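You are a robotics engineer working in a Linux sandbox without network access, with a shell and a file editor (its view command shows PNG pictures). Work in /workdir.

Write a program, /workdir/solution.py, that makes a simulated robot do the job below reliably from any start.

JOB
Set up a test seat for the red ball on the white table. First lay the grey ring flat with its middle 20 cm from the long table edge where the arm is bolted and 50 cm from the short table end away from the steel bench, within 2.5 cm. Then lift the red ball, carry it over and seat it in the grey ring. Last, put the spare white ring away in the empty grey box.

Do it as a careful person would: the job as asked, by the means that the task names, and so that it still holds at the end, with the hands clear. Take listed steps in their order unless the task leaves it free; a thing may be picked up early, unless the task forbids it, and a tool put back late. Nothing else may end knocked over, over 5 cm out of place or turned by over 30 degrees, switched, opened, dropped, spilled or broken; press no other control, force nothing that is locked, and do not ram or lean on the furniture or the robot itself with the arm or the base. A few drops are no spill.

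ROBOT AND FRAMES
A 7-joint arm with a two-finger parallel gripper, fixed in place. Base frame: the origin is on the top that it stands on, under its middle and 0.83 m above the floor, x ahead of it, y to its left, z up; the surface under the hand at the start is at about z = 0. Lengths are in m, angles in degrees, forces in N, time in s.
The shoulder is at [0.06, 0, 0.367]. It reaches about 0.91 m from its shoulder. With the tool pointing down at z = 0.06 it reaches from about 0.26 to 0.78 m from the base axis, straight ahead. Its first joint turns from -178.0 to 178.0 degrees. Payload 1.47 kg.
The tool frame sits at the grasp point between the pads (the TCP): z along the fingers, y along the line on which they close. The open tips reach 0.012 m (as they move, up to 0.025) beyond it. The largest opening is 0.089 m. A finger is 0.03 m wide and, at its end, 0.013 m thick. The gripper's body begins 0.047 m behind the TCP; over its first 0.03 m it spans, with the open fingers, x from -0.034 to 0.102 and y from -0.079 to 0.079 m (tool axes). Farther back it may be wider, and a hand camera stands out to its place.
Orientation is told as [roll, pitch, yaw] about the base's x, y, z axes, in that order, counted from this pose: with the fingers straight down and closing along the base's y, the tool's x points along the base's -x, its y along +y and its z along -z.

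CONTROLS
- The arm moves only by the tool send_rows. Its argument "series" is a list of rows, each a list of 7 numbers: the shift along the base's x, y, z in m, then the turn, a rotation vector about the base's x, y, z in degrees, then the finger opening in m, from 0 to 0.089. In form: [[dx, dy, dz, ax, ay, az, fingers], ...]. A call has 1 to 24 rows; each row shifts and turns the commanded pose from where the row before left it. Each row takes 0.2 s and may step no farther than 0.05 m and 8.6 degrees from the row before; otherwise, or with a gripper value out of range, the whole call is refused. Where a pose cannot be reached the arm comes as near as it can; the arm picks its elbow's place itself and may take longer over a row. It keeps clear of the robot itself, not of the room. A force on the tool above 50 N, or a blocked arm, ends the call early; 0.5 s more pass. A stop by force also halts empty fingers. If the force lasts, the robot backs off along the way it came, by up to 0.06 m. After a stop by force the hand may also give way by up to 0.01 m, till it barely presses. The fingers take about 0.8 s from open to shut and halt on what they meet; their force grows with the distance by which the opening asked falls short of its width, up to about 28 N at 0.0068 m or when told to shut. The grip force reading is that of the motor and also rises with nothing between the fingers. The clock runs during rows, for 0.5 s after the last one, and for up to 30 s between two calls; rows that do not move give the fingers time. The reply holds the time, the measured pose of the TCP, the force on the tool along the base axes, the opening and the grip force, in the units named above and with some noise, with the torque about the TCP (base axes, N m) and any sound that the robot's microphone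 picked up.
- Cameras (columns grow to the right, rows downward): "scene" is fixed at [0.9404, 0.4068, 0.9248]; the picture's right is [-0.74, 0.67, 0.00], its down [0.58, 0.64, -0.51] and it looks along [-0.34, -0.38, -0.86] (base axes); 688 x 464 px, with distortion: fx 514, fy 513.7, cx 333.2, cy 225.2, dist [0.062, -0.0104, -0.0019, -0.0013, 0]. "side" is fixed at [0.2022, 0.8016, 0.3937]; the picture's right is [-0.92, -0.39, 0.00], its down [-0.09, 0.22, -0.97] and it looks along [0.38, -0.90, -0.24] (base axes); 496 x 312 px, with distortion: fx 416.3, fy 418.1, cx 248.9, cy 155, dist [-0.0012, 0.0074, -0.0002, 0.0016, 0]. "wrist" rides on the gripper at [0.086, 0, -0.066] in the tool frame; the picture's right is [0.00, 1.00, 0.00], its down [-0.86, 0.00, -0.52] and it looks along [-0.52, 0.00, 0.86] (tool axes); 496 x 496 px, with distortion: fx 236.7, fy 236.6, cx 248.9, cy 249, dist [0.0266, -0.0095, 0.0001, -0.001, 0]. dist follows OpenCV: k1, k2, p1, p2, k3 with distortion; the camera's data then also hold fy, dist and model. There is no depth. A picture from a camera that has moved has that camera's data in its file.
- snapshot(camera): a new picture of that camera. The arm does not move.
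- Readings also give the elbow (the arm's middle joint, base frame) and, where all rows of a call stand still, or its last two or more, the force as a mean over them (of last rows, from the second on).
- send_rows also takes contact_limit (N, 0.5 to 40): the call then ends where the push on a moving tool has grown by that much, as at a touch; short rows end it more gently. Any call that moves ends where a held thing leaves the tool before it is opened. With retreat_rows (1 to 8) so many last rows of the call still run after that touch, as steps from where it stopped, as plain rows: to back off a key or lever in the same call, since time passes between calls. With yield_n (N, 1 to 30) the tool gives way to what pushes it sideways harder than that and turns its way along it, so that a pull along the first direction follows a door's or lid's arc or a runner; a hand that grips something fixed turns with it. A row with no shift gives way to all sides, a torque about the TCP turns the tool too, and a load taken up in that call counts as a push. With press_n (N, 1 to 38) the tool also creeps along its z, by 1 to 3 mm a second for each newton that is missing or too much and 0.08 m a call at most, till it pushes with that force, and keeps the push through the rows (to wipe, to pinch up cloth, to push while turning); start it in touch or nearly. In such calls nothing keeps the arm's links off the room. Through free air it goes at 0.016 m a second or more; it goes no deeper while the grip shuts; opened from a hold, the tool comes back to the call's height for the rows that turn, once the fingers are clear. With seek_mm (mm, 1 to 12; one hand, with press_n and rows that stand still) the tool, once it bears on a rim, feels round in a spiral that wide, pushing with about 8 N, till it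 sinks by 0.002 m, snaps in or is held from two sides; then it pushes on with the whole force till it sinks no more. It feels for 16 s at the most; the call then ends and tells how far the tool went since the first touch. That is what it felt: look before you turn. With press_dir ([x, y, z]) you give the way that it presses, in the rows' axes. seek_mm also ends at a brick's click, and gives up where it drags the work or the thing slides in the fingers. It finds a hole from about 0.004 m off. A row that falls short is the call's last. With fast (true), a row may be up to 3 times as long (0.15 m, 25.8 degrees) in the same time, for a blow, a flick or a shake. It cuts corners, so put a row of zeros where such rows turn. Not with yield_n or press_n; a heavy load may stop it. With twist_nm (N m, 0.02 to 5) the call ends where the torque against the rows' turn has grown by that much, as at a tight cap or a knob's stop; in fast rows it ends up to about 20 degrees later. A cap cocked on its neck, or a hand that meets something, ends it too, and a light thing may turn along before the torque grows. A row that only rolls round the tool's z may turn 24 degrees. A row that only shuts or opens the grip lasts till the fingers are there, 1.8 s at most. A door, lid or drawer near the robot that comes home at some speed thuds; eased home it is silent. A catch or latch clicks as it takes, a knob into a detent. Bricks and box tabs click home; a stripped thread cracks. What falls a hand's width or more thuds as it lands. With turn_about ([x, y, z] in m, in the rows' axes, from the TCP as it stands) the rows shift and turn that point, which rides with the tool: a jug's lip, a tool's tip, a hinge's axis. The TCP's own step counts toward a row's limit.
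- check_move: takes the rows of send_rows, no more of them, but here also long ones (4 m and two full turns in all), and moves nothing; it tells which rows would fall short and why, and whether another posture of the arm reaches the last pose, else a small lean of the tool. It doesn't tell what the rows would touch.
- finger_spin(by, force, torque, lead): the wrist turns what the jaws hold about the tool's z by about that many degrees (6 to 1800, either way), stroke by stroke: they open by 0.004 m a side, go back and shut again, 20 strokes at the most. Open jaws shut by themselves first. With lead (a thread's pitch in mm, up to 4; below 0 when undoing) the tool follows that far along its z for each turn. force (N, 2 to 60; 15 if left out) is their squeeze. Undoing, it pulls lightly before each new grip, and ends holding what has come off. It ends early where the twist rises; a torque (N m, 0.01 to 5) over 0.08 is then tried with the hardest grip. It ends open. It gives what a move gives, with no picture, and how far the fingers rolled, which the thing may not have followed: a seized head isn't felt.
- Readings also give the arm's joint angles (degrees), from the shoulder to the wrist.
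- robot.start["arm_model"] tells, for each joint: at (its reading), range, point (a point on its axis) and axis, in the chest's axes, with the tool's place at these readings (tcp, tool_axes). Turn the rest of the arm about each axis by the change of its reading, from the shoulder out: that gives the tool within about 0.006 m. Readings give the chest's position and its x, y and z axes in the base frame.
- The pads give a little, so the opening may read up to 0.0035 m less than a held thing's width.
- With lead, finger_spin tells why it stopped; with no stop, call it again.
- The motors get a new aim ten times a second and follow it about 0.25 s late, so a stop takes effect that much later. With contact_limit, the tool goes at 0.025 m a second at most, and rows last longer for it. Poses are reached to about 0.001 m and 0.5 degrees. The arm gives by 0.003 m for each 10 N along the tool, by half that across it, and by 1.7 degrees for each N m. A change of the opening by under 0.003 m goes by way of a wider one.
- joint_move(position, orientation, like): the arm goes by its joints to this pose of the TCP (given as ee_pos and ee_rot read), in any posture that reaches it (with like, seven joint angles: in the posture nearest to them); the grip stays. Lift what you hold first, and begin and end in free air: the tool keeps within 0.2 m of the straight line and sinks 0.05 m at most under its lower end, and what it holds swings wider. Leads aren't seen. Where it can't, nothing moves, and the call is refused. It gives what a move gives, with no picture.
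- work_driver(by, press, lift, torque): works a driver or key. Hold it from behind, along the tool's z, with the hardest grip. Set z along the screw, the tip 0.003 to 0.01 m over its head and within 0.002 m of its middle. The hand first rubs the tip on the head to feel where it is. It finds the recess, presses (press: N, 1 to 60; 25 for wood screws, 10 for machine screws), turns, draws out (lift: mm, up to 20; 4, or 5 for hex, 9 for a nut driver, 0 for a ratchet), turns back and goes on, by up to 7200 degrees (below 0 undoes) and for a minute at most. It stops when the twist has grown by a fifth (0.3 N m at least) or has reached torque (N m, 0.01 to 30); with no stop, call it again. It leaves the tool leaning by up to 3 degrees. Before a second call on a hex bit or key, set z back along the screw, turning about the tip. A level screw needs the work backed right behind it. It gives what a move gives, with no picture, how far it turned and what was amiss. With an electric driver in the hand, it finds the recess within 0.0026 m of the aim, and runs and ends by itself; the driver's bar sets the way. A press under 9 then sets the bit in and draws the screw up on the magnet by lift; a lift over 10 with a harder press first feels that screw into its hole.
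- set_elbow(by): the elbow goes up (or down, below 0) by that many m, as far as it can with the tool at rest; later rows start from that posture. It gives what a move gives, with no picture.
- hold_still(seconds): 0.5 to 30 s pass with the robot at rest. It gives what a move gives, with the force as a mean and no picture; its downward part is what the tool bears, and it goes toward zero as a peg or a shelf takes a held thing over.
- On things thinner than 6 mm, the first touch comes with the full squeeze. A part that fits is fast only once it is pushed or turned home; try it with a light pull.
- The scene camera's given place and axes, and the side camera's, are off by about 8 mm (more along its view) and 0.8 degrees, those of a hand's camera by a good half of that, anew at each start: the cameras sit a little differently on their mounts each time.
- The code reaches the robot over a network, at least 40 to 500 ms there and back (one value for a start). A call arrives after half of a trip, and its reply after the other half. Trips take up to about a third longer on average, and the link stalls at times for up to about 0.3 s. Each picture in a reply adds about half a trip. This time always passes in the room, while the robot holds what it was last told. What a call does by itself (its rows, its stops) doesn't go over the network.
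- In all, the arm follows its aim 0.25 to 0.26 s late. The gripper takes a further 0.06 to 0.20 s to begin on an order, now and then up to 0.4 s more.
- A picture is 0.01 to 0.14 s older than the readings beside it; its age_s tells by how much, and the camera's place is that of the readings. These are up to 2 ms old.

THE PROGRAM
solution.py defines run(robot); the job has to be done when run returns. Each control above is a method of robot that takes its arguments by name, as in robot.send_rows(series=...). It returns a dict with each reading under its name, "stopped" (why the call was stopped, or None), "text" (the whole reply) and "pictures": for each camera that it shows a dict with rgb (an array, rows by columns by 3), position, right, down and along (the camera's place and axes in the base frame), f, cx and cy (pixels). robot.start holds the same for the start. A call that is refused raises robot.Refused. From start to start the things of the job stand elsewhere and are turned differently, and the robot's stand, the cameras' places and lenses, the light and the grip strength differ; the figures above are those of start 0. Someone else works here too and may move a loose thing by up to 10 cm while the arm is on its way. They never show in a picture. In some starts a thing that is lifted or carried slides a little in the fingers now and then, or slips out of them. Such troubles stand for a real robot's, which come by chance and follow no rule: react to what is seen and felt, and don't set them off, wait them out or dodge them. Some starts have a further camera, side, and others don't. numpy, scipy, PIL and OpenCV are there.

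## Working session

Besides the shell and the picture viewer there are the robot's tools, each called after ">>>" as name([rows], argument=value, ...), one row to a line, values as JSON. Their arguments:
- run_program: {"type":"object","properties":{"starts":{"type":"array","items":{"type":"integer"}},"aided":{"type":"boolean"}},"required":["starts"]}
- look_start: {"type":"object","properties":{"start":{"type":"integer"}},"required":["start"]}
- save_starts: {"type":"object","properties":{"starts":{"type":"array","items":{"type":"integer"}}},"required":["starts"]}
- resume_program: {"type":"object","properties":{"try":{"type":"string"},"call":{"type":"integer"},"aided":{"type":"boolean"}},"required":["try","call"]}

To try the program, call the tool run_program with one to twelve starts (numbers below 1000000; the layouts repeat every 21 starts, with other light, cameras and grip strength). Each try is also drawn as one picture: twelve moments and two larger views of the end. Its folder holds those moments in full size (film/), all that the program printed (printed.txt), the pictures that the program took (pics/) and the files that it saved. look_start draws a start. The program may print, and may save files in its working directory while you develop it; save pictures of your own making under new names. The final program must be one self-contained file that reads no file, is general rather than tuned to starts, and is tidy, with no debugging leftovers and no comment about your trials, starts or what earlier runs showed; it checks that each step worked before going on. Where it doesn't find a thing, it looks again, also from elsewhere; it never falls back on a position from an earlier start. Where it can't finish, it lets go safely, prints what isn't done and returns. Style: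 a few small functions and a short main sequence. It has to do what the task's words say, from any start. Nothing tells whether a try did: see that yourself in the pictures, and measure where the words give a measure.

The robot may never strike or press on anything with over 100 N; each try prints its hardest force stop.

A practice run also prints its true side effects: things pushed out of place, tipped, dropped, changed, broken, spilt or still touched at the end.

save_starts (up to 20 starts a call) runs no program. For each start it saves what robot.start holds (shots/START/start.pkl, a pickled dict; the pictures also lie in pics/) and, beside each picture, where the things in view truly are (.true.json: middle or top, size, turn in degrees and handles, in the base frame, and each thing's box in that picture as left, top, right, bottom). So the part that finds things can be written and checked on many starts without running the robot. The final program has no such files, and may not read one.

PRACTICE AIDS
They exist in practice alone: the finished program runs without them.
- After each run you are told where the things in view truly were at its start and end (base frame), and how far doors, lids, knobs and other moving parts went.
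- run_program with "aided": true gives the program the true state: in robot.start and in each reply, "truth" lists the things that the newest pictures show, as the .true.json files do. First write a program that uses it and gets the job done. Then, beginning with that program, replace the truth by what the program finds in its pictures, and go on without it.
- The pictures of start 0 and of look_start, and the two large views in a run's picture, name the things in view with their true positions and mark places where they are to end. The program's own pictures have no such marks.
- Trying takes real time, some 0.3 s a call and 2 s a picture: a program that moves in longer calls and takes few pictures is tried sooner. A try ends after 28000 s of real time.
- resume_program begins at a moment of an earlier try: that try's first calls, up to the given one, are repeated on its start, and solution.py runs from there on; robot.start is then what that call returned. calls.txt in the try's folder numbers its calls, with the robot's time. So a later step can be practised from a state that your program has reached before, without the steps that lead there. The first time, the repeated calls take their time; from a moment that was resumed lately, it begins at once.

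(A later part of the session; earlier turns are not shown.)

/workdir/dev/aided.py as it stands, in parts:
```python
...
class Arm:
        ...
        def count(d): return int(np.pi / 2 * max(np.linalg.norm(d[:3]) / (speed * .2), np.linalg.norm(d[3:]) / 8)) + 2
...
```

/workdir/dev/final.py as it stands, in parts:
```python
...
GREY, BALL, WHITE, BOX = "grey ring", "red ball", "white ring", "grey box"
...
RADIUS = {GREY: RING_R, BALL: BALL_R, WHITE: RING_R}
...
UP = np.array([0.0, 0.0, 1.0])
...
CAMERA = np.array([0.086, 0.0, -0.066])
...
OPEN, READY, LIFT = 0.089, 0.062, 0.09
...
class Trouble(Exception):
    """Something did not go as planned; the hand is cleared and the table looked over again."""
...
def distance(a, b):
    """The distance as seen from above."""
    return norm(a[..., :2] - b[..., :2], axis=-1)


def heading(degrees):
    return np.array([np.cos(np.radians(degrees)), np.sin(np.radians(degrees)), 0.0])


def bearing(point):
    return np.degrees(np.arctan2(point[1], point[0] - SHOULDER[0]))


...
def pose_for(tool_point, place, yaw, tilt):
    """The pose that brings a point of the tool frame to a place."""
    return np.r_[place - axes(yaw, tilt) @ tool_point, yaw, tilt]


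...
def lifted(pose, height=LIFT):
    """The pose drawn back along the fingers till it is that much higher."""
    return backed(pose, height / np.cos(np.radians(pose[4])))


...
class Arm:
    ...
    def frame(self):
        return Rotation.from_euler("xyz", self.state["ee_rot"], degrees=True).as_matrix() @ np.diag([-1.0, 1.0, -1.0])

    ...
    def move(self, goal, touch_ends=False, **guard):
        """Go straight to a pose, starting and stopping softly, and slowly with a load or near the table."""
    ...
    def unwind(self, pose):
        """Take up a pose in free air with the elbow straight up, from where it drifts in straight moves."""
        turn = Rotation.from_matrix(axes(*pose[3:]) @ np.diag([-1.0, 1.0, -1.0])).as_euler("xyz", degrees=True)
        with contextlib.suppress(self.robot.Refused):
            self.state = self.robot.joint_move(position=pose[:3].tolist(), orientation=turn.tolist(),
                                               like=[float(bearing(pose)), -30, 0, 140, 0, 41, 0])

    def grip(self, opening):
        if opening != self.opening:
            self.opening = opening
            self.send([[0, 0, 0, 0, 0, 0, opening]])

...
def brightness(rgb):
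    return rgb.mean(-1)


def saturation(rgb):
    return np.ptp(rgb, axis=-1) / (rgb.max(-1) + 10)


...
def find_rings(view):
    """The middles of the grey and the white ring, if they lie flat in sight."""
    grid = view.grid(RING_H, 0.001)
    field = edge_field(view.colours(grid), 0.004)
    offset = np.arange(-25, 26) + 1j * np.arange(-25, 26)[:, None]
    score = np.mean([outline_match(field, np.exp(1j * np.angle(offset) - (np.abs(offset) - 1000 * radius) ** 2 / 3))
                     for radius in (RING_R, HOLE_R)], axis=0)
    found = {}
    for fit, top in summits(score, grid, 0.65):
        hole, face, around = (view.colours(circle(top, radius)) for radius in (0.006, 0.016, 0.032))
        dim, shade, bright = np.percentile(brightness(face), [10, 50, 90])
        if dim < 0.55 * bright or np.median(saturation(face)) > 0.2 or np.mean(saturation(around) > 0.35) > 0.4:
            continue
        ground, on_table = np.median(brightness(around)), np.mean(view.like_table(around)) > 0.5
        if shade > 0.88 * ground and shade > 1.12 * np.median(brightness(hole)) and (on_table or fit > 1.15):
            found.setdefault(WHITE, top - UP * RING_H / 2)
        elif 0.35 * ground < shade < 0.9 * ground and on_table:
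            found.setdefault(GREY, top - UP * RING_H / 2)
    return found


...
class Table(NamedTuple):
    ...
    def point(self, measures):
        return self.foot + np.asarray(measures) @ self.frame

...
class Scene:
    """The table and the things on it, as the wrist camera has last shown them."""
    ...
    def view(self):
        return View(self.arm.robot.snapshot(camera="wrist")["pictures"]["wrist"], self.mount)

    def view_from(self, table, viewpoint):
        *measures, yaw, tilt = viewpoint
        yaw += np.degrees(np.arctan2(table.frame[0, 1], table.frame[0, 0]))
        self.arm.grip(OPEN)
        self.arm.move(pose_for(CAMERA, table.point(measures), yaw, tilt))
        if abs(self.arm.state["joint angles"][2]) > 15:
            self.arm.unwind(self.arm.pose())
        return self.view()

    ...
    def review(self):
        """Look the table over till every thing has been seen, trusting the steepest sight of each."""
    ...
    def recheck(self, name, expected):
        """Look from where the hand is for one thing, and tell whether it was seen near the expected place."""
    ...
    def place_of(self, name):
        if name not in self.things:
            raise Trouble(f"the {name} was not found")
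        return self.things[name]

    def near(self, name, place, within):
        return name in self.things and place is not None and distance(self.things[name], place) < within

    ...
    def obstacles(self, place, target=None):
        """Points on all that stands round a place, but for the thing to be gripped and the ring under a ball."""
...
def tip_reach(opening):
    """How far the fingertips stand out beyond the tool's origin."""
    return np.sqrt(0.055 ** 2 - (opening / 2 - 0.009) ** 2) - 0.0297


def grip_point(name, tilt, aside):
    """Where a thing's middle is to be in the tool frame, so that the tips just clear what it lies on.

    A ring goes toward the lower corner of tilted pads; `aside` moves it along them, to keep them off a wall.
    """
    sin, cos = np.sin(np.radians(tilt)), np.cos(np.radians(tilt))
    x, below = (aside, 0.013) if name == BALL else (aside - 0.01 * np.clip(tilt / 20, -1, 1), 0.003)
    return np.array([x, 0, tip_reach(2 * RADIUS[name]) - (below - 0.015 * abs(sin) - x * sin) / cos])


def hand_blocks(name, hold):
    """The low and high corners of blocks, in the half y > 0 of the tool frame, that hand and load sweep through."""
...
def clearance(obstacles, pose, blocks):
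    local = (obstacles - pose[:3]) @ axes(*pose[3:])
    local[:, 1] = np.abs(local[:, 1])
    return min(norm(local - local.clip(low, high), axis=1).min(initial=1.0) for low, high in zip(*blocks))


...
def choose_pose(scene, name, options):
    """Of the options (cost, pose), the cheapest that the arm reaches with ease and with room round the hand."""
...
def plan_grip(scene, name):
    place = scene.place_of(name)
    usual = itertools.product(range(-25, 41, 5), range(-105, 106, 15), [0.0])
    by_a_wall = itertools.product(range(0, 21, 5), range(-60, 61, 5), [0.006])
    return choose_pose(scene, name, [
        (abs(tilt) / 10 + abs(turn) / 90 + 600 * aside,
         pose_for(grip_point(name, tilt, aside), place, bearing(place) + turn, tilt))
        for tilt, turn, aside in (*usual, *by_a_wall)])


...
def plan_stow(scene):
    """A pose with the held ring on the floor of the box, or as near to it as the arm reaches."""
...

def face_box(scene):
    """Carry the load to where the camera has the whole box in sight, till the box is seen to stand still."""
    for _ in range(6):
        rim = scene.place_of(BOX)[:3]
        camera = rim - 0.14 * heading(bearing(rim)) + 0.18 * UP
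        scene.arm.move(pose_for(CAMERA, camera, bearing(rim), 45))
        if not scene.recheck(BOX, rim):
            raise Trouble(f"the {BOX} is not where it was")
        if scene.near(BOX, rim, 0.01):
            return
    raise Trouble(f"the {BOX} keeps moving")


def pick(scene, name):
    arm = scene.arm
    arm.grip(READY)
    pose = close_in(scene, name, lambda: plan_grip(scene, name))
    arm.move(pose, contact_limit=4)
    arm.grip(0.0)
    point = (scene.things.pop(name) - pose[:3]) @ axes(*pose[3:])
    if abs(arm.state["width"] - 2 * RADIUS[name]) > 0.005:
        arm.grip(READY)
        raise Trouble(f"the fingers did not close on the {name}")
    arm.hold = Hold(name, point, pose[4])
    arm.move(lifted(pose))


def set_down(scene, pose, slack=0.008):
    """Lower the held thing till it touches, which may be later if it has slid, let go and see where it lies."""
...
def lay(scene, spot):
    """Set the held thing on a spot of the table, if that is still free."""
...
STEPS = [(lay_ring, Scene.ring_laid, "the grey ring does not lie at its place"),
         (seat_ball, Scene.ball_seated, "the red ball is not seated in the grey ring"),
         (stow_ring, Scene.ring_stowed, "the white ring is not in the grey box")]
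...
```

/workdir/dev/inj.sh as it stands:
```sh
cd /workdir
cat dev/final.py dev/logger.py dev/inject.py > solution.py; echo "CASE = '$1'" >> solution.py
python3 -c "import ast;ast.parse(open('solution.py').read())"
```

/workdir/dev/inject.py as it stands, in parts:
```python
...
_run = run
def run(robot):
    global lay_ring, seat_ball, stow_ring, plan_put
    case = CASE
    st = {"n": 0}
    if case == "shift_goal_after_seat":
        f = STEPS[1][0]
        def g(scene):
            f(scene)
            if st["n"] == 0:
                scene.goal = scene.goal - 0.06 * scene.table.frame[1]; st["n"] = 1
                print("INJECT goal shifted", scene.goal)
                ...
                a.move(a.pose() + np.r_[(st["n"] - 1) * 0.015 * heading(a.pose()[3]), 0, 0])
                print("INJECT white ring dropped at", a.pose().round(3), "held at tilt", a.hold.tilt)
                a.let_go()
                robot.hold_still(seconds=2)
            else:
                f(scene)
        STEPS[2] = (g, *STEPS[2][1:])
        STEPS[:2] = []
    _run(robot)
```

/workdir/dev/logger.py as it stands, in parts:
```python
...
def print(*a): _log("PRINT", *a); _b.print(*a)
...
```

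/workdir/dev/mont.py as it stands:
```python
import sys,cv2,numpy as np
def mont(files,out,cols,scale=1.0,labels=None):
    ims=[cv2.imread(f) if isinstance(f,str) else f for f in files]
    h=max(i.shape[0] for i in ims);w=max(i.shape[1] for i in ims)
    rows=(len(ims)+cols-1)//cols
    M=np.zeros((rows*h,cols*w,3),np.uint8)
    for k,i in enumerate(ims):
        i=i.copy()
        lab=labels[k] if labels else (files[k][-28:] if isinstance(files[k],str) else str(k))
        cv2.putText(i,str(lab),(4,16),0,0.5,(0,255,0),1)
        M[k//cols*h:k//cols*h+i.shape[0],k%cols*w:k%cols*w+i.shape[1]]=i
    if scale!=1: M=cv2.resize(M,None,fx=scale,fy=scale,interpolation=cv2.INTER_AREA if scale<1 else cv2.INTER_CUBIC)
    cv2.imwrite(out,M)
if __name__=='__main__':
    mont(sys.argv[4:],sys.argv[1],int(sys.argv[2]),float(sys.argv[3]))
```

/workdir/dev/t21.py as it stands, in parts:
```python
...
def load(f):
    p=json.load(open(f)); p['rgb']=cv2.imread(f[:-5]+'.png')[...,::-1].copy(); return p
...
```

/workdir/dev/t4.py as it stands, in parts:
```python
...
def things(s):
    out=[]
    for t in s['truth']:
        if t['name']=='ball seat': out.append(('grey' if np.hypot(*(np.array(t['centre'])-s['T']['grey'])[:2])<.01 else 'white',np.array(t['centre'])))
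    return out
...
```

```bash
cd /workdir && cat > dev/t22.py <<'E'
import sys, re, pickle, numpy as np, collections
sys.path.insert(0,'dev')
from final import *
np.set_printoptions(suppress=True,precision=2,linewidth=200)
C=pickle.load(open('dev/cands.pkl','rb'))
known={}
def places(run):
    if run not in known:
        t=''.join(l for l in open(run+'/log.txt') if l.startswith('REVIEW'))
        known[run]={n:np.array([[float(x) for x in m.split(',')[:2]] for m in re.findall("'"+n+r"': array\(\[([^]]*)\]",t)]) for n in (GREY,WHITE,BALL,BOX)}
    return known[run]
for c in C:
    K=places(c['f'].split('/pics')[0])
    hit=[n for n in (GREY,WHITE,BALL) if len(K[n]) and distance(K[n],c['top']).min()<0.016]
    c['label']='other' if not hit else hit[0] if len(hit)==1 else 'grey/ball' if set(hit)=={GREY,BALL} else 'amb'
    if c['label']==WHITE and distance(K[BOX],c['top']).min()<0.085: c['label']='white in box'
    c['dim'],c['shade'],c['bright']=np.percentile(brightness(c['face']),[10,50,90])
    c['ground']=np.median(brightness(c['around'])); c['on']=np.mean((brightness(c['around'])>0.55*c['white'])&(saturation(c['around'])<0.35))>0.5
    c['pre']=not(c['dim']<0.55*c['bright'] or np.median(saturation(c['face']))>0.2 or np.mean(saturation(c['around'])>0.35)>0.4)
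    c['old']=None
    if c['pre'] and c['fit']>0.65:
        if c['shade']>0.88*c['ground'] and c['shade']>1.12*np.median(brightness(c['hole'])) and (c['on'] or c['fit']>1.15): c['old']=WHITE
        elif 0.35*c['ground']<c['shade']<0.9*c['ground'] and c['on']: c['old']=GREY
if __name__=='__main__':
    print(collections.Counter((c['label'],c['old']) for c in C if c['fit']>0.65))
    for lab in (GREY,'grey/ball',WHITE,'white in box','other'):
        S=[c for c in C if c['label']==lab and c['pre'] and c['fit']>0.65]
        print(lab,len(S),'shade/white',np.percentile([c['shade']/c['white'] for c in S],[0,1,5,50,95,99,100]),'shade/hole',np.percentile([c['shade']/np.median(brightness(c['hole'])) for c in S],[0,1,5,50,95,99,100]), 'fit',np.percentile([c['fit'] for c in S],[0,1,5,50,95,99,100]))
    for c in C:
        if c['old'] and not c['label'].startswith(c['old'][:4]) and c['label']!='amb':
            print(c['f'][5:],c['label'],'->',c['old'],c['top'][:2],c['px'].round(),f"fit {c['fit']:.2f} s/w {c['shade']/c['white']:.2f} g/w {c['ground']/c['white']:.2f} in {c['inside'].mean():.2f}")
E
python3 dev/t22.py | cut -c1-220 | head -70
```

```text
Counter({('other', None): 1929, ('white ring', 'white ring'): 594, ('grey ring', 'grey ring'): 405, ('grey/ball', None): 233, ('red ball', None): 184, ('grey/ball', 'grey ring'): 183, ('white ring', None): 91, ('white in
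grey ring 416 shade/white [0.35 0.53 0.56 0.64 0.74 0.78 0.94] shade/hole [0.89 0.92 0.98 1.16 2.16 3.28 4.57] fit [0.7  0.74 0.91 1.19 1.43 1.51 1.59]
grey/ball 187 shade/white [0.25 0.32 0.35 0.64 0.73 0.75 0.79] shade/hole [0.91 0.95 0.97 1.22 1.43 1.55 1.62] fit [0.66 0.68 0.83 1.3  1.47 1.51 1.7 ]
white ring 594 shade/white [0.69 0.81 0.94 1.02 1.11 1.17 1.55] shade/hole [1.31 1.44 1.51 1.82 3.5  4.31 5.42] fit [0.78 0.95 1.14 1.54 1.82 1.89 1.95]
white in box 68 shade/white [0.89 0.92 0.94 1.01 1.07 1.1  1.11] shade/hole [2.   2.12 2.88 3.37 4.   4.09 4.09] fit [1.32 1.36 1.49 1.85 2.15 2.19 2.2 ]
other 378 shade/white [0.07 0.09 0.63 0.97 1.07 1.12 1.13] shade/hole [0.27 0.44 0.75 1.1  1.46 3.04 3.31] fit [0.65 0.65 0.67 0.81 1.07 1.36 1.42]
009_start46/pics/029_wrist.json other -> grey ring [0.39 0.44] [255. 114.] fit 1.20 s/w 0.59 g/w 0.94 in 1.00
009_start46/pics/034_wrist.json other -> grey ring [0.38 0.44] [247. 227.] fit 1.39 s/w 0.69 g/w 0.99 in 1.00
009_start46/pics/037_wrist.json other -> grey ring [0.38 0.44] [249. 265.] fit 1.42 s/w 0.66 g/w 0.98 in 1.00
009_start48/pics/056_wrist.json other -> white ring [0.37 0.13] [463. 326.] fit 1.38 s/w 1.03 g/w 0.92 in 0.89
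009_start53/pics/002_wrist.json other -> grey ring [ 0.38 -0.45] [459. 302.] fit 0.94 s/w 0.80 g/w 1.25 in 1.00
009_start53/pics/048_wrist.json other -> grey ring [ 0.31 -0.37] [275. 432.] fit 1.08 s/w 0.70 g/w 1.04 in 1.00
010_start59/pics/069_wrist.json other -> white ring [0.29 0.  ] [219. 394.] fit 0.87 s/w 1.01 g/w 0.81 in 1.00
010_start59/pics/077_wrist.json other -> white ring [0.29 0.  ] [219. 394.] fit 0.83 s/w 1.01 g/w 0.99 in 1.00
010_start62/pics/028_wrist.json other -> grey ring [0.55 0.1 ] [342. 203.] fit 1.29 s/w 0.72 g/w 0.97 in 1.00
010_start62/pics/033_wrist.json other -> grey ring [0.55 0.1 ] [245. 230.] fit 1.31 s/w 0.67 g/w 0.96 in 1.00
010_start62/pics/035_wrist.json other -> grey ring [0.55 0.1 ] [245. 261.] fit 1.33 s/w 0.64 g/w 0.95 in 1.00
012_start17/pics/011_wrist.json other -> grey ring [ 0.65 -0.11] [401. 281.] fit 1.13 s/w 0.60 g/w 0.96 in 1.00
012_start17/pics/071_wrist.json red ball -> grey ring [ 0.57 -0.08] [269. 377.] fit 1.13 s/w 0.72 g/w 1.07 in 1.00
012_start17/pics/081_wrist.json other -> white ring [ 0.29 -0.  ] [193. 365.] fit 0.88 s/w 1.02 g/w 0.95 in 1.00
012_start17/pics/092_wrist.json red ball -> grey ring [ 0.57 -0.08] [269. 380.] fit 1.06 s/w 0.72 g/w 1.06 in 1.00
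012_start17/pics/099_wrist.json other -> white ring [0.3  0.01] [201. 362.] fit 0.93 s/w 1.03 g/w 0.95 in 1.00
012_start17/pics/102_wrist.json other -> white ring [0.3  0.01] [193. 400.] fit 0.78 s/w 1.03 g/w 0.95 in 1.00
012_start17/pics/109_wrist.json other -> white ring [0.3  0.01] [215. 392.] fit 0.84 s/w 1.02 g/w 0.94 in 1.00
012_start17/pics/117_wrist.json other -> white ring [0.3  0.01] [217. 392.] fit 0.84 s/w 1.02 g/w 0.95 in 1.00
012_start19/pics/006_wrist.json other -> grey ring [ 0.45 -0.4 ] [240. 363.] fit 0.99 s/w 0.72 g/w 1.07 in 1.00
012_start19/pics/021_wrist.json other -> grey ring [ 0.45 -0.4 ] [233. 364.] fit 1.02 s/w 0.72 g/w 1.07 in 1.00
014_start20/pics/028_wrist.json other -> grey ring [0.47 0.12] [253. 302.] fit 1.22 s/w 0.68 g/w 1.01 in 1.00
014_start20/pics/033_wrist.json other -> grey ring [0.44 0.11] [249. 256.] fit 1.24 s/w 0.70 g/w 1.00 in 1.00
014_start20/pics/036_wrist.json other -> grey ring [0.44 0.11] [244. 226.] fit 1.39 s/w 0.67 g/w 0.99 in 1.00
014_start20/pics/038_wrist.json other -> grey ring [0.44 0.11] [242. 255.] fit 1.34 s/w 0.64 g/w 0.98 in 1.00
015_start17/pics/011_wrist.json other -> grey ring [ 0.65 -0.11] [402. 281.] fit 1.15 s/w 0.60 g/w 0.96 in 1.00
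015_start17/pics/049_wrist.json red ball -> grey ring [ 0.57 -0.08] [268. 383.] fit 1.11 s/w 0.72 g/w 1.07 in 1.00
015_start17/pics/059_wrist.json other -> white ring [ 0.29 -0.  ] [190. 364.] fit 0.81 s/w 1.03 g/w 0.86 in 1.00
015_start17/pics/067_wrist.json other -> white ring [0.3  0.01] [215. 391.] fit 0.83 s/w 1.03 g/w 0.95 in 1.00
015_start17/pics/075_wrist.json other -> white ring [0.3  0.01] [217. 390.] fit 0.81 s/w 1.02 g/w 0.95 in 1.00
017_start14/pics/056_wrist.json grey ring -> white ring [ 0.84 -0.03] [ 39. 165.] fit 0.99 s/w 0.55 g/w 0.59 in 0.72
017_start14/pics/110_wrist.json grey ring -> white ring [ 0.84 -0.03] [ 39. 221.] fit 1.15 s/w 0.58 g/w 0.35 in 0.75
017_start14/pics/138_wrist.json grey ring -> white ring [ 0.85 -0.03] [ 40. 222.] fit 1.16 s/w 0.59 g/w 0.35 in 0.75
017_start17/pics/011_wrist.json other -> grey ring [ 0.65 -0.11] [399. 280.] fit 1.14 s/w 0.60 g/w 0.96 in 1.00
017_start17/pics/055_wrist.json other -> grey ring [ 0.67 -0.11] [272. 352.] fit 1.08 s/w 0.67 g/w 1.01 in 1.00
017_start17/pics/057_wrist.json other -> grey ring [ 0.67 -0.11] [277. 396.] fit 0.88 s/w 0.68 g/w 0.99 in 1.00
017_start17/pics/060_wrist.json other -> grey ring [ 0.67 -0.11] [272. 351.] fit 1.07 s/w 0.67 g/w 1.01 in 1.00
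017_start17/pics/071_wrist.json other -> grey ring [ 0.67 -0.11] [274. 352.] fit 1.08 s/w 0.67 g/w 1.02 in 1.00
017_start17/pics/073_wrist.json other -> grey ring [ 0.67 -0.11] [276. 395.] fit 0.90 s/w 0.68 g/w 1.00 in 1.00
017_start17/pics/075_wrist.json other -> grey ring [ 0.67 -0.11] [272. 352.] fit 1.08 s/w 0.67 g/w 1.01 in 1.00
017_start17/pics/094_wrist.json other -> grey ring [ 0.67 -0.11] [255. 337.] fit 0.96 s/w 0.66 g/w 1.01 in 1.00
017_start4/pics/029_wrist.json other -> white ring [0.14 0.23] [243. 280.] fit 1.35 s/w 0.98 g/w 0.82 in 1.00
```

```bash
cd /workdir && grep REVIEW runs/009_start48/log.txt | head -3 | sed -E 's/array//g; s/ +/ /g'; python3 - <<'E'
import sys; sys.path.insert(0,'dev')
from mont import mont
mont(['runs/009_start48/pics/056_wrist.png','runs/009_start53/pics/048_wrist.png'],'/tmp/m.png',2,1.0,['48','53'])
E
```

```text
REVIEW {'grey ring': ([0.5599, 0.611 , 0.004 ]), 'grey box': ([ 0.7286, 0.4898, 0.06 , 119. ]), 'white ring': ([0.3555, 0.1446, 0.004 ]), 'red ball': ([0.2041, 0.3285, 0.019 ])} cpu 3.9
REVIEW {'grey box': ([ 0.7281, 0.4906, 0.06 , 119. ]), 'white ring': ([0.3555, 0.1447, 0.004 ]), 'red ball': ([0.204 , 0.3288, 0.019 ]), 'grey ring': ([0.4117, 0.2937, 0.004 ])} cpu 3.3
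REVIEW {'grey box': ([ 0.7283, 0.4898, 0.06 , 119. ]), 'white ring': ([0.3556, 0.1448, 0.004 ]), 'grey ring': ([0.411 , 0.2938, 0.004 ]), 'red ball': ([0.4094, 0.2951, 0.024 ])} cpu 2.7
```

View /tmp/m.png

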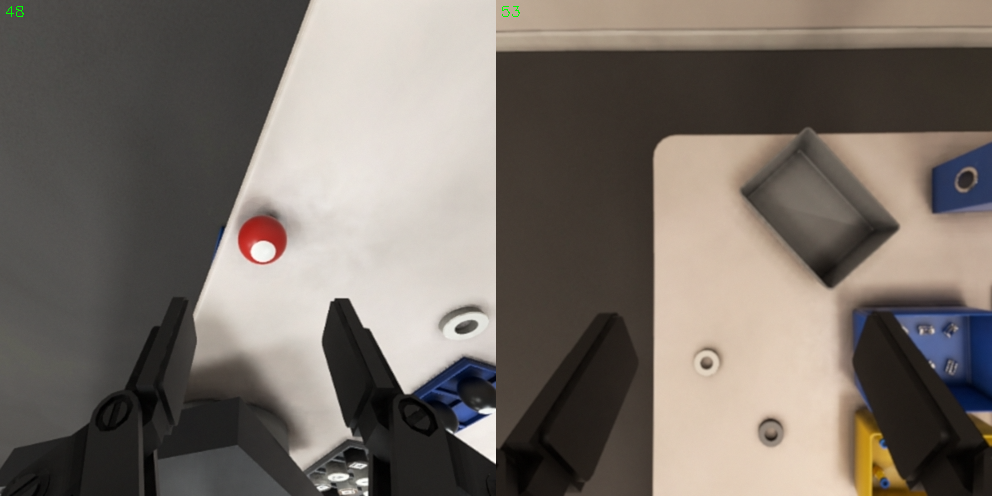

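```bash
cd /workdir && python3 - <<'E'
s=open('dev/final.py').read()
def rep(a,b):
    global s
    assert s.count(a)==1,(a,s.count(a)); s=s.replace(a,b)
rep('''        if shade > 0.88 * ground and shade > 1.12 * np.median(brightness(hole)) and (on_table or fit > 1.15):
''','''        white = shade > max(0.88 * ground, 1.12 * np.median(brightness(hole)), 0.7 * view.white)
        if white and (on_table or fit > 1.15):
''')
rep('''    def grip(self, opening):
''','''    def travel(self, pose):
        """Go to a pose high over the table. A drifted elbow may end the straight move early, and is set right."""
        with contextlib.suppress(Trouble):
            self.move(pose)
        if self.pose()[2] < 2 * LIFT:
            raise Trouble("the arm did not get clear of the table")
        if abs(self.state["joint angles"][2]) > 15 or norm((pose - self.pose())[:3]) > 0.015:
            self.unwind(pose)

    def grip(self, opening):
''')
rep('''        self.arm.move(pose_for(CAMERA, table.point(measures), yaw, tilt))
        if abs(self.arm.state["joint angles"][2]) > 15:
            self.arm.unwind(self.arm.pose())
''','''        self.arm.travel(pose_for(CAMERA, table.point(measures), yaw, tilt))
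''')
rep("usual = itertools.product(range(-25, 41, 5), range(-105, 106, 15), [0.0])","usual = itertools.product(range(-35, 56, 5), range(-165, 166, 15), [0.0])")
old=s[s.index("def face_box("):s.index("def pick(")]
rep(old,'''def face_box(scene):
    """Carry the load to the box and only there tilt the camera toward it, till the box is seen to stand still."""
    for _ in range(6):
        rim = scene.place_of(BOX)[:3]
        pose = pose_for(CAMERA, rim - 0.14 * heading(bearing(rim)) + 0.18 * UP, bearing(rim), 45)
        scene.arm.move(np.r_[pose[:4], 10])
        scene.arm.move(pose)
        if not scene.recheck(BOX, rim):
            raise Trouble(f"the {BOX} is not where it was")
        if scene.near(BOX, rim, 0.01):
            return
    raise Trouble(f"the {BOX} keeps moving")


''')
open('dev/final.py','w').write(s)
E
cat > dev/t23.py <<'E'
import sys, numpy as np
sys.path.insert(0,'dev')
from final import *
class A:
    hold=None; stopped_at=[]
    def reaches(self,*p): return True
sc=Scene(A()); sc.clutter=np.zeros((0,3))
name=WHITE
xs=np.arange(0.07,0.19,0.015)
print('      '+''.join(f'{x:13.3f}' for x in xs))
for y in list(np.arange(0.26,0.14,-0.015))+[-0.13,-0.15,-0.17,-0.19]:
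    row=''
    for x in xs:
        p=np.array([x,y,0.004]); sc.things={name:p}
        if norm(p)<0.19: row+=' '*13; continue
        try:
            q=plan_grip(sc,name); r=clearance(sc.obstacles(p,name),q,hand_blocks(name,None))
            row+=f' |{q[3]-bearing(p):4.0f}{q[4]:4.0f}{r*1e3:3.0f}'
        except Trouble: row+=' |    X      '
    print(f'{y:6.3f}'+row)
E
python3 dev/t23.py
```

```text
              0.070        0.085        0.100        0.115        0.130        0.145        0.160        0.175
 0.260 |   0 -15 22 |   0 -15 22 |   0 -15 21 |   0 -15 21 |   0 -15 21 |   0 -15 23 |   0 -10 18 |   0 -10 22
 0.245 |   0 -20 20 |   0 -25 23 |   0 -25 22 |  15 -20 19 |  15 -15 18 |   0 -15 18 |   0 -15 19 |   0 -15 22
 0.230 |   0 -30 18 |   0 -35 20 |  15 -35 21 |  15 -30 19 |  15 -30 20 |   0 -30 22 |   0 -25 21 | -15 -15 19
 0.215 |   0 -35 10 |-165  50 19 |-165  45 17 |  15 -35 11 |  15 -35 12 | -15 -35 16 | -30 -30 23 | -30 -15 18
 0.200 |-165  55 11 |-165  55 14 |-165  55 16 |-165  55 17 | 120  55 20 | -60 -35 15 | -60 -30 24 | -45 -15 18
 0.185 |    X       |-165  55  4 |-165  55  7 | 105  55 11 | 105  55 17 | -60 -35 13 | -60 -30 24 | -45 -20 19
 0.170              |    X       |    X       | 105  55 10 | 105  55 17 | -60 -35 13 | -60 -30 24 | -45 -25 25
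 0.155                                        | 105  55  9 | 120  55 18 | -60 -35 15 | -60 -30 23 | -45 -25 26
-0.130                                                                  |  45 -35 15 |  30 -30 21 |  15 -25 23
-0.150                                                     | -15 -35 19 |   0 -35 22 |  15 -25 21 |   0 -20 22
-0.170              |   0 -25 21 | -15 -25 27 | -15 -25 27 |   0 -25 23 |   0 -20 22 |   0 -20 25 |   0 -15 23
-0.190 |   0 -20 33 |   0 -20 32 |   0 -20 31 |   0 -15 23 |   0 -15 23 |   0 -15 25 |   0 -15 29 |   0 -10 26
```

```bash
cd /workdir && python3 - <<'E'
s=open('dev/inject.py').read()
s=s.replace("    _run(robot)\n",'''    if case == "under_plate":
        f = STEPS[2][0]
        def g(scene):
            global plan_grip
            b = np.degrees(np.arctan2(scene.table.frame[0, 1], scene.table.frame[0, 0]))
            spots = [(0.122, 0.205), (0.105, 0.195), (0.11, 0.222)] if b > 20 else [(0.128, -0.145), (0.15, -0.135)] if b < -20 else [(0.15, -0.1), (0.17, -0.08)]
            if st["n"] < len(spots):
                spot = np.r_[spots[st["n"]], 0.004]
                st["n"] += 1
                if st["n"] > 1:
                    pick(scene, WHITE); print("INJECT picked with", scene.arm.pose().round(3))
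                    face_box(scene); plan_stow(scene)
                    lay(scene, scene.table.point([0.4, 0.12, 0])); scene.review()
                here = scene.things[WHITE]; scene.things[WHITE] = spot
                there = plan_grip(scene, WHITE); scene.things[WHITE] = here
                keep = plan_grip
                def plan_grip(scene, name):
                    place = scene.place_of(name); t = there[4]
                    return choose_pose(scene, name, [(abs(u - there[3] + bearing(spot)) / 90, pose_for(grip_point(name, t, 0), place, bearing(place) + u, t)) for u in range(-165, 166, 15)])
                try: pick(scene, WHITE)
                finally: plan_grip = keep
                scene.arm.move(lifted(there)); set_down(scene, there)
                print("INJECT white ring put at", spot, there.round(3))
            else:
                f(scene)
        STEPS[2] = (g, *STEPS[2][1:])
        STEPS[:2] = []
    _run(robot)
''')
s=s.replace("    global lay_ring, seat_ball, stow_ring, plan_put\n","    global lay_ring, seat_ball, stow_ring, plan_put\n")
open('dev/inject.py','w').write(s)
E
sh dev/inj.sh under_plate
```

```text
(no output)
```

>>> run_program(starts=[4,6,19,1], aided=true)

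```text
start 4: the program ran to its end; ended at 231 s after 102 calls; force stops 0; side effects: none; picture: runs/018_start4/film.png
truly, at the start (base frame, m): ball seat middle [0.332, 0.376, 0.004], turned 157.0 degrees; front strip of the white table top [0.24, 0.212, 0.0], turned -135.0 degrees; test ball middle [0.25, 0.087, 0.019], turned 66.0 degrees; grey ball seat top [0.332, 0.376, 0.005], turned 157.0 degrees; ball seat middle [0.153, 0.259, 0.004], turned -30.0 degrees; spare box top [0.66, 0.549, 0.004], turned 136.0 degrees
truly, at the end (base frame, m): ball seat middle [0.332, 0.376, 0.004], turned 157.0 degrees; front strip of the white table top [0.24, 0.212, 0.0], turned -135.0 degrees; test ball middle [0.25, 0.087, 0.019], turned 66.0 degrees; grey ball seat top [0.332, 0.376, 0.005], turned 157.0 degrees; ball seat middle [0.619, 0.504, 0.008], turned -101.0 degrees; spare box top [0.66, 0.549, 0.004], turned 136.0 degrees; test ball middle [0.396, 0.071, 0.023], turned -135.0 degrees; test ball middle [0.354, 0.028, 0.023], turned -135.0 degrees; hose fitting middle [0.53, 0.163, 0.016], turned -112.0 degrees; test ball middle [0.311, -0.014, 0.023], turned -135.0 degrees; ball tray middle [0.375, 0.007, 0.005], turned -135.0 degrees; hose fitting middle [0.573, 0.205, 0.016], turned -135.0 degrees; hose fitting middle [0.559, 0.134, 0.016], turned -66.0 degrees; parts box middle [0.594, 0.141, 0.03], turned -136.0 degrees; hose fitting middle [0.601, 0.177, 0.016], turned -89.0 degrees; hose fitting middle [0.587, 0.106, 0.016], turned -20.0 degrees
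INJECT white ring put at [0.122 0.205 0.004] [  0.122   0.218   0.028 -91.827  50.   ]
Looking again, because the white ring slipped out of the fingers.
INJECT picked with [  0.129   0.327   0.117 -92.012  49.9  ]
Looking again, because the white ring slipped out of the fingers.
All three steps are done and checked.

start 6: the program ran to its end; ended at 336 s after 150 calls; force stops 0; side effects: none; picture: runs/018_start6/film.png
truly, at the start (base frame, m): ball seat middle [0.561, 0.609, 0.004], turned -94.0 degrees; front strip of the white table top [0.205, 0.177, 0.0], turned -135.0 degrees; test ball middle [0.206, 0.326, 0.019], turned 137.0 degrees; grey ball seat top [0.561, 0.609, 0.005], turned -94.0 degrees; ball seat middle [0.356, 0.143, 0.004], turned 177.0 degrees; spare box top [0.727, 0.488, 0.004], turned 119.0 degrees; hose fitting middle [0.495, 0.127, 0.016], turned -112.0 degrees; hose fitting middle [0.523, 0.099, 0.016], turned -66.0 degrees; test ball middle [0.361, 0.035, 0.023], turned -135.0 degrees; hose fitting middle [0.552, 0.071, 0.016], turned -20.0 degrees; parts box middle [0.559, 0.106, 0.03], turned -136.0 degrees; hose fitting middle [0.537, 0.17, 0.016], turned -135.0 degrees; hose fitting middle [0.566, 0.142, 0.016], turned -89.0 degrees; hose fitting middle [0.58, 0.043, 0.016], turned 26.0 degrees; hose fitting middle [0.594, 0.113, 0.016], turned -43.0 degrees; test ball middle [0.318, -0.007, 0.023], turned -135.0 degrees
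truly, at the end (base frame, m): ball seat middle [0.561, 0.609, 0.004], turned -94.0 degrees; front strip of the white table top [0.205, 0.177, 0.0], turned -135.0 degrees; test ball middle [0.206, 0.326, 0.019], turned 137.0 degrees; grey ball seat top [0.561, 0.609, 0.005], turned -94.0 degrees; ball seat middle [0.686, 0.466, 0.008], turned -158.0 degrees; spare box top [0.727, 0.488, 0.004], turned 119.0 degrees; test ball middle [0.361, 0.035, 0.023], turned -135.0 degrees; hose fitting middle [0.495, 0.127, 0.016], turned -112.0 degrees; hose fitting middle [0.537, 0.17, 0.016], turned -135.0 degrees; test ball middle [0.318, -0.007, 0.023], turned -135.0 degrees; hose fitting middle [0.523, 0.099, 0.016], turned -66.0 degrees; hose fitting middle [0.566, 0.142, 0.016], turned -89.0 degrees; parts box middle [0.559, 0.106, 0.03], turned -136.0 degrees; test ball middle [0.276, -0.049, 0.023], turned -135.0 degrees; ball tray middle [0.339, -0.028, 0.005], turned -135.0 degrees; hose fitting middle [0.552, 0.071, 0.016], turned -20.0 degrees
Looking again, because the fingers did not close on the white ring.
INJECT picked with [ 0.394  0.191  0.117 14.5    5.   ]
Looking again, because the white ring slipped out of the fingers.
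INJECT picked with [ 0.296  0.194  0.114 39.4    0.1  ]
Looking again, because the white ring slipped out of the fingers.
All three steps are done and checked.

start 19: the program ran to its end; ended at 261 s after 114 calls; force stops 0; side effects: none; picture: runs/018_start19/film.png
truly, at the start (base frame, m): ball seat middle [0.437, -0.39, 0.004], turned 74.0 degrees; front strip of the white table top [0.212, -0.17, 0.0], turned 135.0 degrees; test ball middle [0.208, -0.12, 0.019], turned -147.0 degrees; grey ball seat top [0.437, -0.39, 0.005], turned 74.0 degrees; ball seat middle [0.389, -0.443, 0.004], turned 86.0 degrees; spare box top [0.613, -0.651, 0.004], turned -17.0 degrees
truly, at the end (base frame, m): ball seat middle [0.437, -0.39, 0.004], turned 74.0 degrees; front strip of the white table top [0.212, -0.17, 0.0], turned 135.0 degrees; test ball middle [0.208, -0.12, 0.019], turned -147.0 degrees; grey ball seat top [0.437, -0.39, 0.005], turned 74.0 degrees; ball seat middle [0.64, -0.651, 0.008], turned -21.0 degrees; spare box top [0.613, -0.651, 0.004], turned -17.0 degrees; test ball middle [0.071, -0.325, 0.023], turned 135.0 degrees; hose fitting middle [0.163, -0.46, 0.016], turned 158.0 degrees; hose fitting middle [0.205, -0.502, 0.016], turned 135.0 degrees; test ball middle [0.028, -0.283, 0.023], turned 135.0 degrees; hose fitting middle [0.134, -0.488, 0.016], turned -156.0 degrees; hose fitting middle [0.177, -0.53, 0.016], turned -179.0 degrees; parts box middle [0.141, -0.523, 0.03], turned 134.0 degrees; test ball middle [-0.014, -0.24, 0.023], turned 135.0 degrees; ball tray middle [0.007, -0.304, 0.005], turned 135.0 degrees; hose fitting middle [0.106, -0.516, 0.016], turned -110.0 degrees
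INJECT white ring put at [ 0.128 -0.145  0.004] [  0.129  -0.15    0.029 -79.875 -35.   ]
INJECT picked with [  0.14   -0.213   0.119 -80.1   -35.1  ]
INJECT white ring put at [ 0.15  -0.135  0.004] [  0.153  -0.135   0.029   3.69  -30.   ]
All three steps are done and checked.

start 1: the program ran to its end; ended at 241 s after 110 calls; force stops 0; side effects: none; picture: runs/018_start1/film.png
truly, at the start (base frame, m): ball seat middle [0.715, 0.066, 0.004], turned 77.0 degrees; front strip of the white table top [0.27, 0.03, 0.0], turned -180.0 degrees; test ball middle [0.272, -0.031, 0.019], turned 68.0 degrees; grey ball seat top [0.715, 0.066, 0.005], turned 77.0 degrees; ball seat middle [0.586, 0.136, 0.004], turned 25.0 degrees; spare box top [0.889, -0.163, 0.004], turned -83.0 degrees; test ball middle [0.28, -0.18, 0.023], turned -180.0 degrees; test ball middle [0.22, -0.18, 0.023], turned -180.0 degrees; hose fitting middle [0.44, -0.21, 0.016], turned -157.0 degrees; hose fitting middle [0.44, -0.25, 0.016], turned -111.0 degrees; hose fitting middle [0.44, -0.29, 0.016], turned -65.0 degrees; parts box middle [0.47, -0.27, 0.03], turned 179.0 degrees; ball tray middle [0.22, -0.21, 0.005], turned -180.0 degrees; hose fitting middle [0.44, -0.33, 0.016], turned -19.0 degrees; hose fitting middle [0.5, -0.21, 0.016], turned -180.0 degrees; hose fitting middle [0.5, -0.25, 0.016], turned -134.0 degrees
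truly, at the end (base frame, m): ball seat middle [0.715, 0.066, 0.004], turned 77.0 degrees; front strip of the white table top [0.27, 0.03, 0.0], turned -180.0 degrees; test ball middle [0.272, -0.031, 0.019], turned 68.0 degrees; grey ball seat top [0.715, 0.066, 0.005], turned 77.0 degrees; ball seat middle [0.87, -0.169, 0.008], turned 123.0 degrees; spare box top [0.889, -0.163, 0.004], turned -83.0 degrees; test ball middle [0.28, -0.18, 0.023], turned -180.0 degrees; hose fitting middle [0.44, -0.21, 0.016], turned -157.0 degrees; hose fitting middle [0.5, -0.21, 0.016], turned -180.0 degrees; test ball middle [0.22, -0.18, 0.023], turned -180.0 degrees; hose fitting middle [0.44, -0.25, 0.016], turned -111.0 degrees; hose fitting middle [0.5, -0.25, 0.016], turned -134.0 degrees; parts box middle [0.47, -0.27, 0.03], turned 179.0 degrees; test ball middle [0.16, -0.18, 0.023], turned -180.0 degrees; ball tray middle [0.22, -0.21, 0.005], turned -180.0 degrees; hose fitting middle [0.44, -0.29, 0.016], turned -65.0 degrees
Looking again, because the fingers did not close on the white ring.
INJECT picked with [0.561 0.088 0.114 9.7   0.1  ]
INJECT white ring put at [ 0.17  -0.08   0.004] [   0.177   -0.077    0.029 -156.027   40.   ]
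All three steps are done and checked.
```

```bash
cd /workdir && for s in 4 6 1; do echo == $s; grep -E "^(MOVE|UNWIND|PRINT|CHOOSE|GRIP 0.0 |RECHECK)" runs/018_start$s/log.txt | sed -E "s/array//g; s/F\[[^]]*\]//; s/cpu.*//; s/\{[^}]*\}//; s/ +/ /g; s/stopped in row ([0-9]+): the force on the tool changed by/TOUCH\1/; s/ None//" > /tmp/l$s.txt; grep -n -B7 "^PRINT Looking" /tmp/l$s.txt | cut -c1-190; done
```

```text
== 4
28-MOVE t105.8 [ 0.124 0.347 0.117 -91.541 55. ] err [-0.1 -2. 0.8 -0.1 -0.2] w0.062 J[-58 -56 133 99 22 97 152] [] 
29-RECHECK white ring True [0.121 0.2041 0.004 ] 
30-MOVE t110.0 [ 0.122 0.283 0.072 -91.541 55. ] err [ 0.4 1.2 -0.1 0. -0.1] w0.062 J[-55 -55 135 113 24 85 150] [] 
31-RECHECK white ring True [0.121 0.2042 0.004 ] 
32-MOVE t114.3 [ 0.121 0.22 0.027 -91.541 55. ] err [ 0.6 -0.3 1.2 0.1 0.2] w0.062 J[-52 -57 138 124 29 74 148] [] 
33-GRIP 0.0 w0.0398 f27.5 
34-MOVE t117.5 [ 0.125 0.348 0.117 -91.541 55. ] err [ -1.7 -107.8 -76.2 0.1 -0.1] stopped in row 5: the held thing left the tool; th w0.0 J[-53 -56 137 121 28 78 148] [] 
35:PRINT Looking again, because the white ring slipped out of the fingers.
--
44-RECHECK white ring True [0.1235 0.2068 0.004 ] 
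45-MOVE t158.1 [ 0.124 0.22 0.028 -92.076 50. ] err [ 0.2 -0.8 1.1 -0.4 -0.3] w0.0622 J[-52 -52 137 129 30 68 148] [] 
46-GRIP 0.0 w0.0413 f28.0 
47-MOVE t162.7 [ 0.128 0.327 0.118 -92.076 50. ] err [ 0.7 0.1 -1. 0.1 -0.1] w0.0413 J[-56 -50 132 109 22 89 151] [] 
48-PRINT INJECT picked with [ 0.129 0.327 0.117 -92.012 49.9 ]
49-MOVE t170.3 [ 0.547 0.445 0.133 42.413 10. ] err [-0.2 0.5 -1.4 0.2 -0.2] w0.0413 J[-124 -46 163 89 18 38 -11] [] 
50-MOVE t172.2 [ 0.547 0.445 0.133 42.413 45. ] err [ 0.4 -2.7 1.3 0.3 -8.1] stopped in row 7: the held thing left the tool; th w0.0 J[-126 -42 176 102 85 -2 -77] ['heard: thud'] 
51:PRINT Looking again, because the white ring slipped out of the fingers.
== 6
10-CHOOSE_POSE white ring [ 0.3554 0.1552 0.0279 -94.2109 50. ] stretch 0.425 room 0.030 
11-MOVE t54.0 [ 0.363 0.262 0.118 -94.211 50. ] err [-0.8 0.7 -0.4 -0.1 0.1] w0.062 J[-77 -64 121 102 20 82 127] [] 
12-RECHECK white ring True [0.3554 0.1429 0.004 ] 
13-MOVE t58.3 [ 0.359 0.209 0.073 -94.211 50. ] err [-1. -1.1 1.7 -0.2 0.1] w0.062 J[-76 -65 123 113 22 72 125] [] 
14-RECHECK white ring True [0.3554 0.1432 0.004 ] 
15-MOVE t62.4 [ 0.356 0.156 0.028 -94.211 50. ] err [ 0.4 0.8 -2. 0.1 -0.3] w0.062 J[-78 -68 128 120 26 61 123] [] 
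16-GRIP 0.0 w0.0001 f18.0 
17:PRINT Looking again, because the fingers did not close on the white ring.
--
46-MOVE t157.2 [ 0.302 0.135 0.117 95.709 55. ] err [ 0.1 -0.4 0.1 -0. 0.1] w0.0617 J[ 72 -78 -120 161 -56 39 -80] [] 
47-RECHECK white ring True [0.2872 0.277 0.004 ] 
48-MOVE t161.8 [ 0.295 0.199 0.072 95.709 55. ] err [ 0.5 0.3 1.1 -0.1 0. ] w0.0613 J[ 94 -81 -134 156 -73 20 -66] [] 
49-RECHECK white ring True [0.2871 0.2771 0.004 ] 
50-MOVE t166.3 [ 0.289 0.262 0.027 95.709 55. ] err [-0.2 0.9 -0.6 0. 0. ] w0.0613 J[ 114 -90 -142 144 -101 8 -38] [] 
51-GRIP 0.0 w0.0406 f21.4 
52-MOVE t171.3 [ 0.301 0.134 0.117 95.709 55. ] err [-0.4 7.7 -7.1 0.2 0.1] stopped in row 12: the held thing left the tool; t w0.0 J[ 75 -77 -123 161 -56 35 -80] [] 
53:PRINT Looking again, because the white ring slipped out of the fingers.
--
80-MOVE t256.3 [ 0.317 0.341 0.119 65.641 -35. ] err [-0.5 0.6 -0.1 -0.1 0.1] w0.0623 J[ 46 38 12 101 -12 77 -2] [] 
81-RECHECK white ring True [0.2887 0.2797 0.004 ] 
82-MOVE t259.8 [ 0.304 0.313 0.074 65.641 -35. ] err [-1.2 -0.9 -0. -0.1 -0.2] w0.0623 J[ 45 39 11 109 -13 69 -1] [] 
83-RECHECK white ring True [0.2887 0.2796 0.004 ] 
84-MOVE t263.1 [ 0.291 0.285 0.029 65.641 -35. ] err [ 0.4 0.3 1.8 -0.1 -0.2] w0.0623 J[ 45 41 10 114 -15 61 1] [] 
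85-GRIP 0.0 w0.0397 f21.8 
86-MOVE t266.0 [ 0.317 0.342 0.119 65.641 -35. ] err [-19.1 -46.8 -74.8 -0.1 0.4] stopped in row 4: the held thing left the tool; th w0.0 J[ 44 40 10 113 -15 63 0] [] 
87:PRINT Looking again, because the white ring slipped out of the fingers.
== 1
10-CHOOSE_POSE white ring [ 0.5844 0.1377 0.0291 59.6634 -25. ] stretch 0.556 room 0.071 
11-MOVE t44.5 [ 0.606 0.174 0.119 59.663 -25. ] err [-0.8 -0.2 0.8 -0.1 -0.1] w0.062 J[ 18 51 8 75 -21 77 -26] [] 
12-RECHECK white ring True [0.5838 0.1378 0.004 ] 
13-MOVE t47.4 [ 0.595 0.156 0.074 59.663 -25. ] err [ 1.3 -0.8 1.1 -0.1 -0. ] w0.062 J[ 16 53 8 80 -22 70 -26] [] 
14-RECHECK white ring True [0.5835 0.1375 0.004 ] 
15-MOVE t50.3 [ 0.584 0.138 0.029 59.663 -25. ] err [ 0.8 2.4 -0.9 0.4 0.2] w0.062 J[ 16 55 7 84 -24 62 -24] [] 
16-GRIP 0.0 w0.0 f20.8 
17:PRINT Looking again, because the fingers did not close on the white ring.
```

```bash
cd /workdir && python3 - <<'E'
s=open('dev/final.py').read()
a="    return np.array([x, 0, tip_reach(2 * RADIUS[name]) - (below - 0.015 * abs(sin) - x * sin) / cos])"
assert a in s
s=s.replace(a,a.replace("0.015 * abs(sin)","0.0135 * abs(sin)"))
open('dev/final.py','w').write(s)
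s=open('dev/inject.py').read()
s=s.replace("    _run(robot)\n",'''    if case == "travel":
        a = Arm(robot); a.opening = 0.056; a.grip(OPEN)
        print("before", a.pose(), a.state["joint angles"])
        a.travel(np.array([0.76, -0.05, 0.319, 0.092, 31]))
        print("after", a.pose(), a.state["joint angles"])
        return
    _run(robot)
''')
open('dev/inject.py','w').write(s)
E
sh dev/inj.sh travel; awk '$2>150 && $2<161' runs/017_start18/calls.txt
```

```text
71 152.3 s send_rows
72 153.5 s send_rows
73 156.2 s hold_still
74 157.4 s send_rows
75 159.4 s send_rows
76 160.3 s send_rows
```

>>> resume_program(try="017_start18", call=73, aided=true)

```text
start 18: the program ran to its end; ended at 163 s after 3 calls; force stops 0; side effects: none; picture: runs/019_start18/film.png
truly, at the start (base frame, m): ball seat middle [0.732, -0.151, 0.004], turned 22.0 degrees; front strip of the white table top [0.32, -0.02, 0.0], turned 180.0 degrees; test ball middle [0.207, -0.07, 0.019], turned -24.0 degrees; grey ball seat top [0.732, -0.151, 0.005], turned 22.0 degrees; ball seat middle [0.534, 0.073, 0.004], turned 67.0 degrees; spare box top [0.92, -0.089, 0.004], turned -131.0 degrees; test ball middle [0.33, -0.23, 0.023], turned 180.0 degrees; hose fitting middle [0.49, -0.26, 0.016], turned -157.0 degrees; hose fitting middle [0.55, -0.26, 0.016], turned 180.0 degrees; hose fitting middle [0.49, -0.3, 0.016], turned -111.0 degrees; test ball middle [0.27, -0.23, 0.023], turned 180.0 degrees; hose fitting middle [0.55, -0.3, 0.016], turned -134.0 degrees; parts box middle [0.52, -0.32, 0.03], turned 179.0 degrees; hose fitting middle [0.49, -0.34, 0.016], turned -65.0 degrees; ball tray middle [0.27, -0.26, 0.005], turned 180.0 degrees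; hose fitting middle [0.55, -0.34, 0.016], turned -88.0 degrees
truly, at the end (base frame, m): ball seat middle [0.732, -0.151, 0.004], turned 22.0 degrees; front strip of the white table top [0.32, -0.02, 0.0], turned 180.0 degrees; test ball middle [0.207, -0.07, 0.019], turned -24.0 degrees; grey ball seat top [0.732, -0.151, 0.005], turned 22.0 degrees; ball seat middle [0.557, 0.018, 0.004], turned 12.0 degrees; spare box top [0.92, -0.089, 0.004], turned -131.0 degrees; parts box middle [0.92, -0.089, 0.03], turned -131.0 degrees; slot nut middle [0.72, -0.26, 0.008], turned 180.0 degrees; slot nut middle [0.66, -0.26, 0.008], turned -157.0 degrees; slot nut middle [0.72, -0.3, 0.008], turned -134.0 degrees; parts box middle [0.69, -0.32, 0.03], turned -179.0 degrees; slot nut middle [0.66, -0.3, 0.008], turned -111.0 degrees; slot nut middle [0.72, -0.34, 0.008], turned -88.0 degrees; slot nut middle [0.66, -0.34, 0.008], turned -65.0 degrees
before [ 0.7977 -0.0786  0.1337 -6.1    45.1   ] [-17.8, 61.8, 32.3, 72.3, 90.5, -22.7, -108.2]
after [ 0.7601 -0.05    0.3191 -0.097  31.    ] [-5.3, 26.5, 1.0, 95.1, 4.3, 27.5, -7.7]
```

```bash
cd /workdir && sh dev/inj.sh drop_white
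```

```text
(no output)
```

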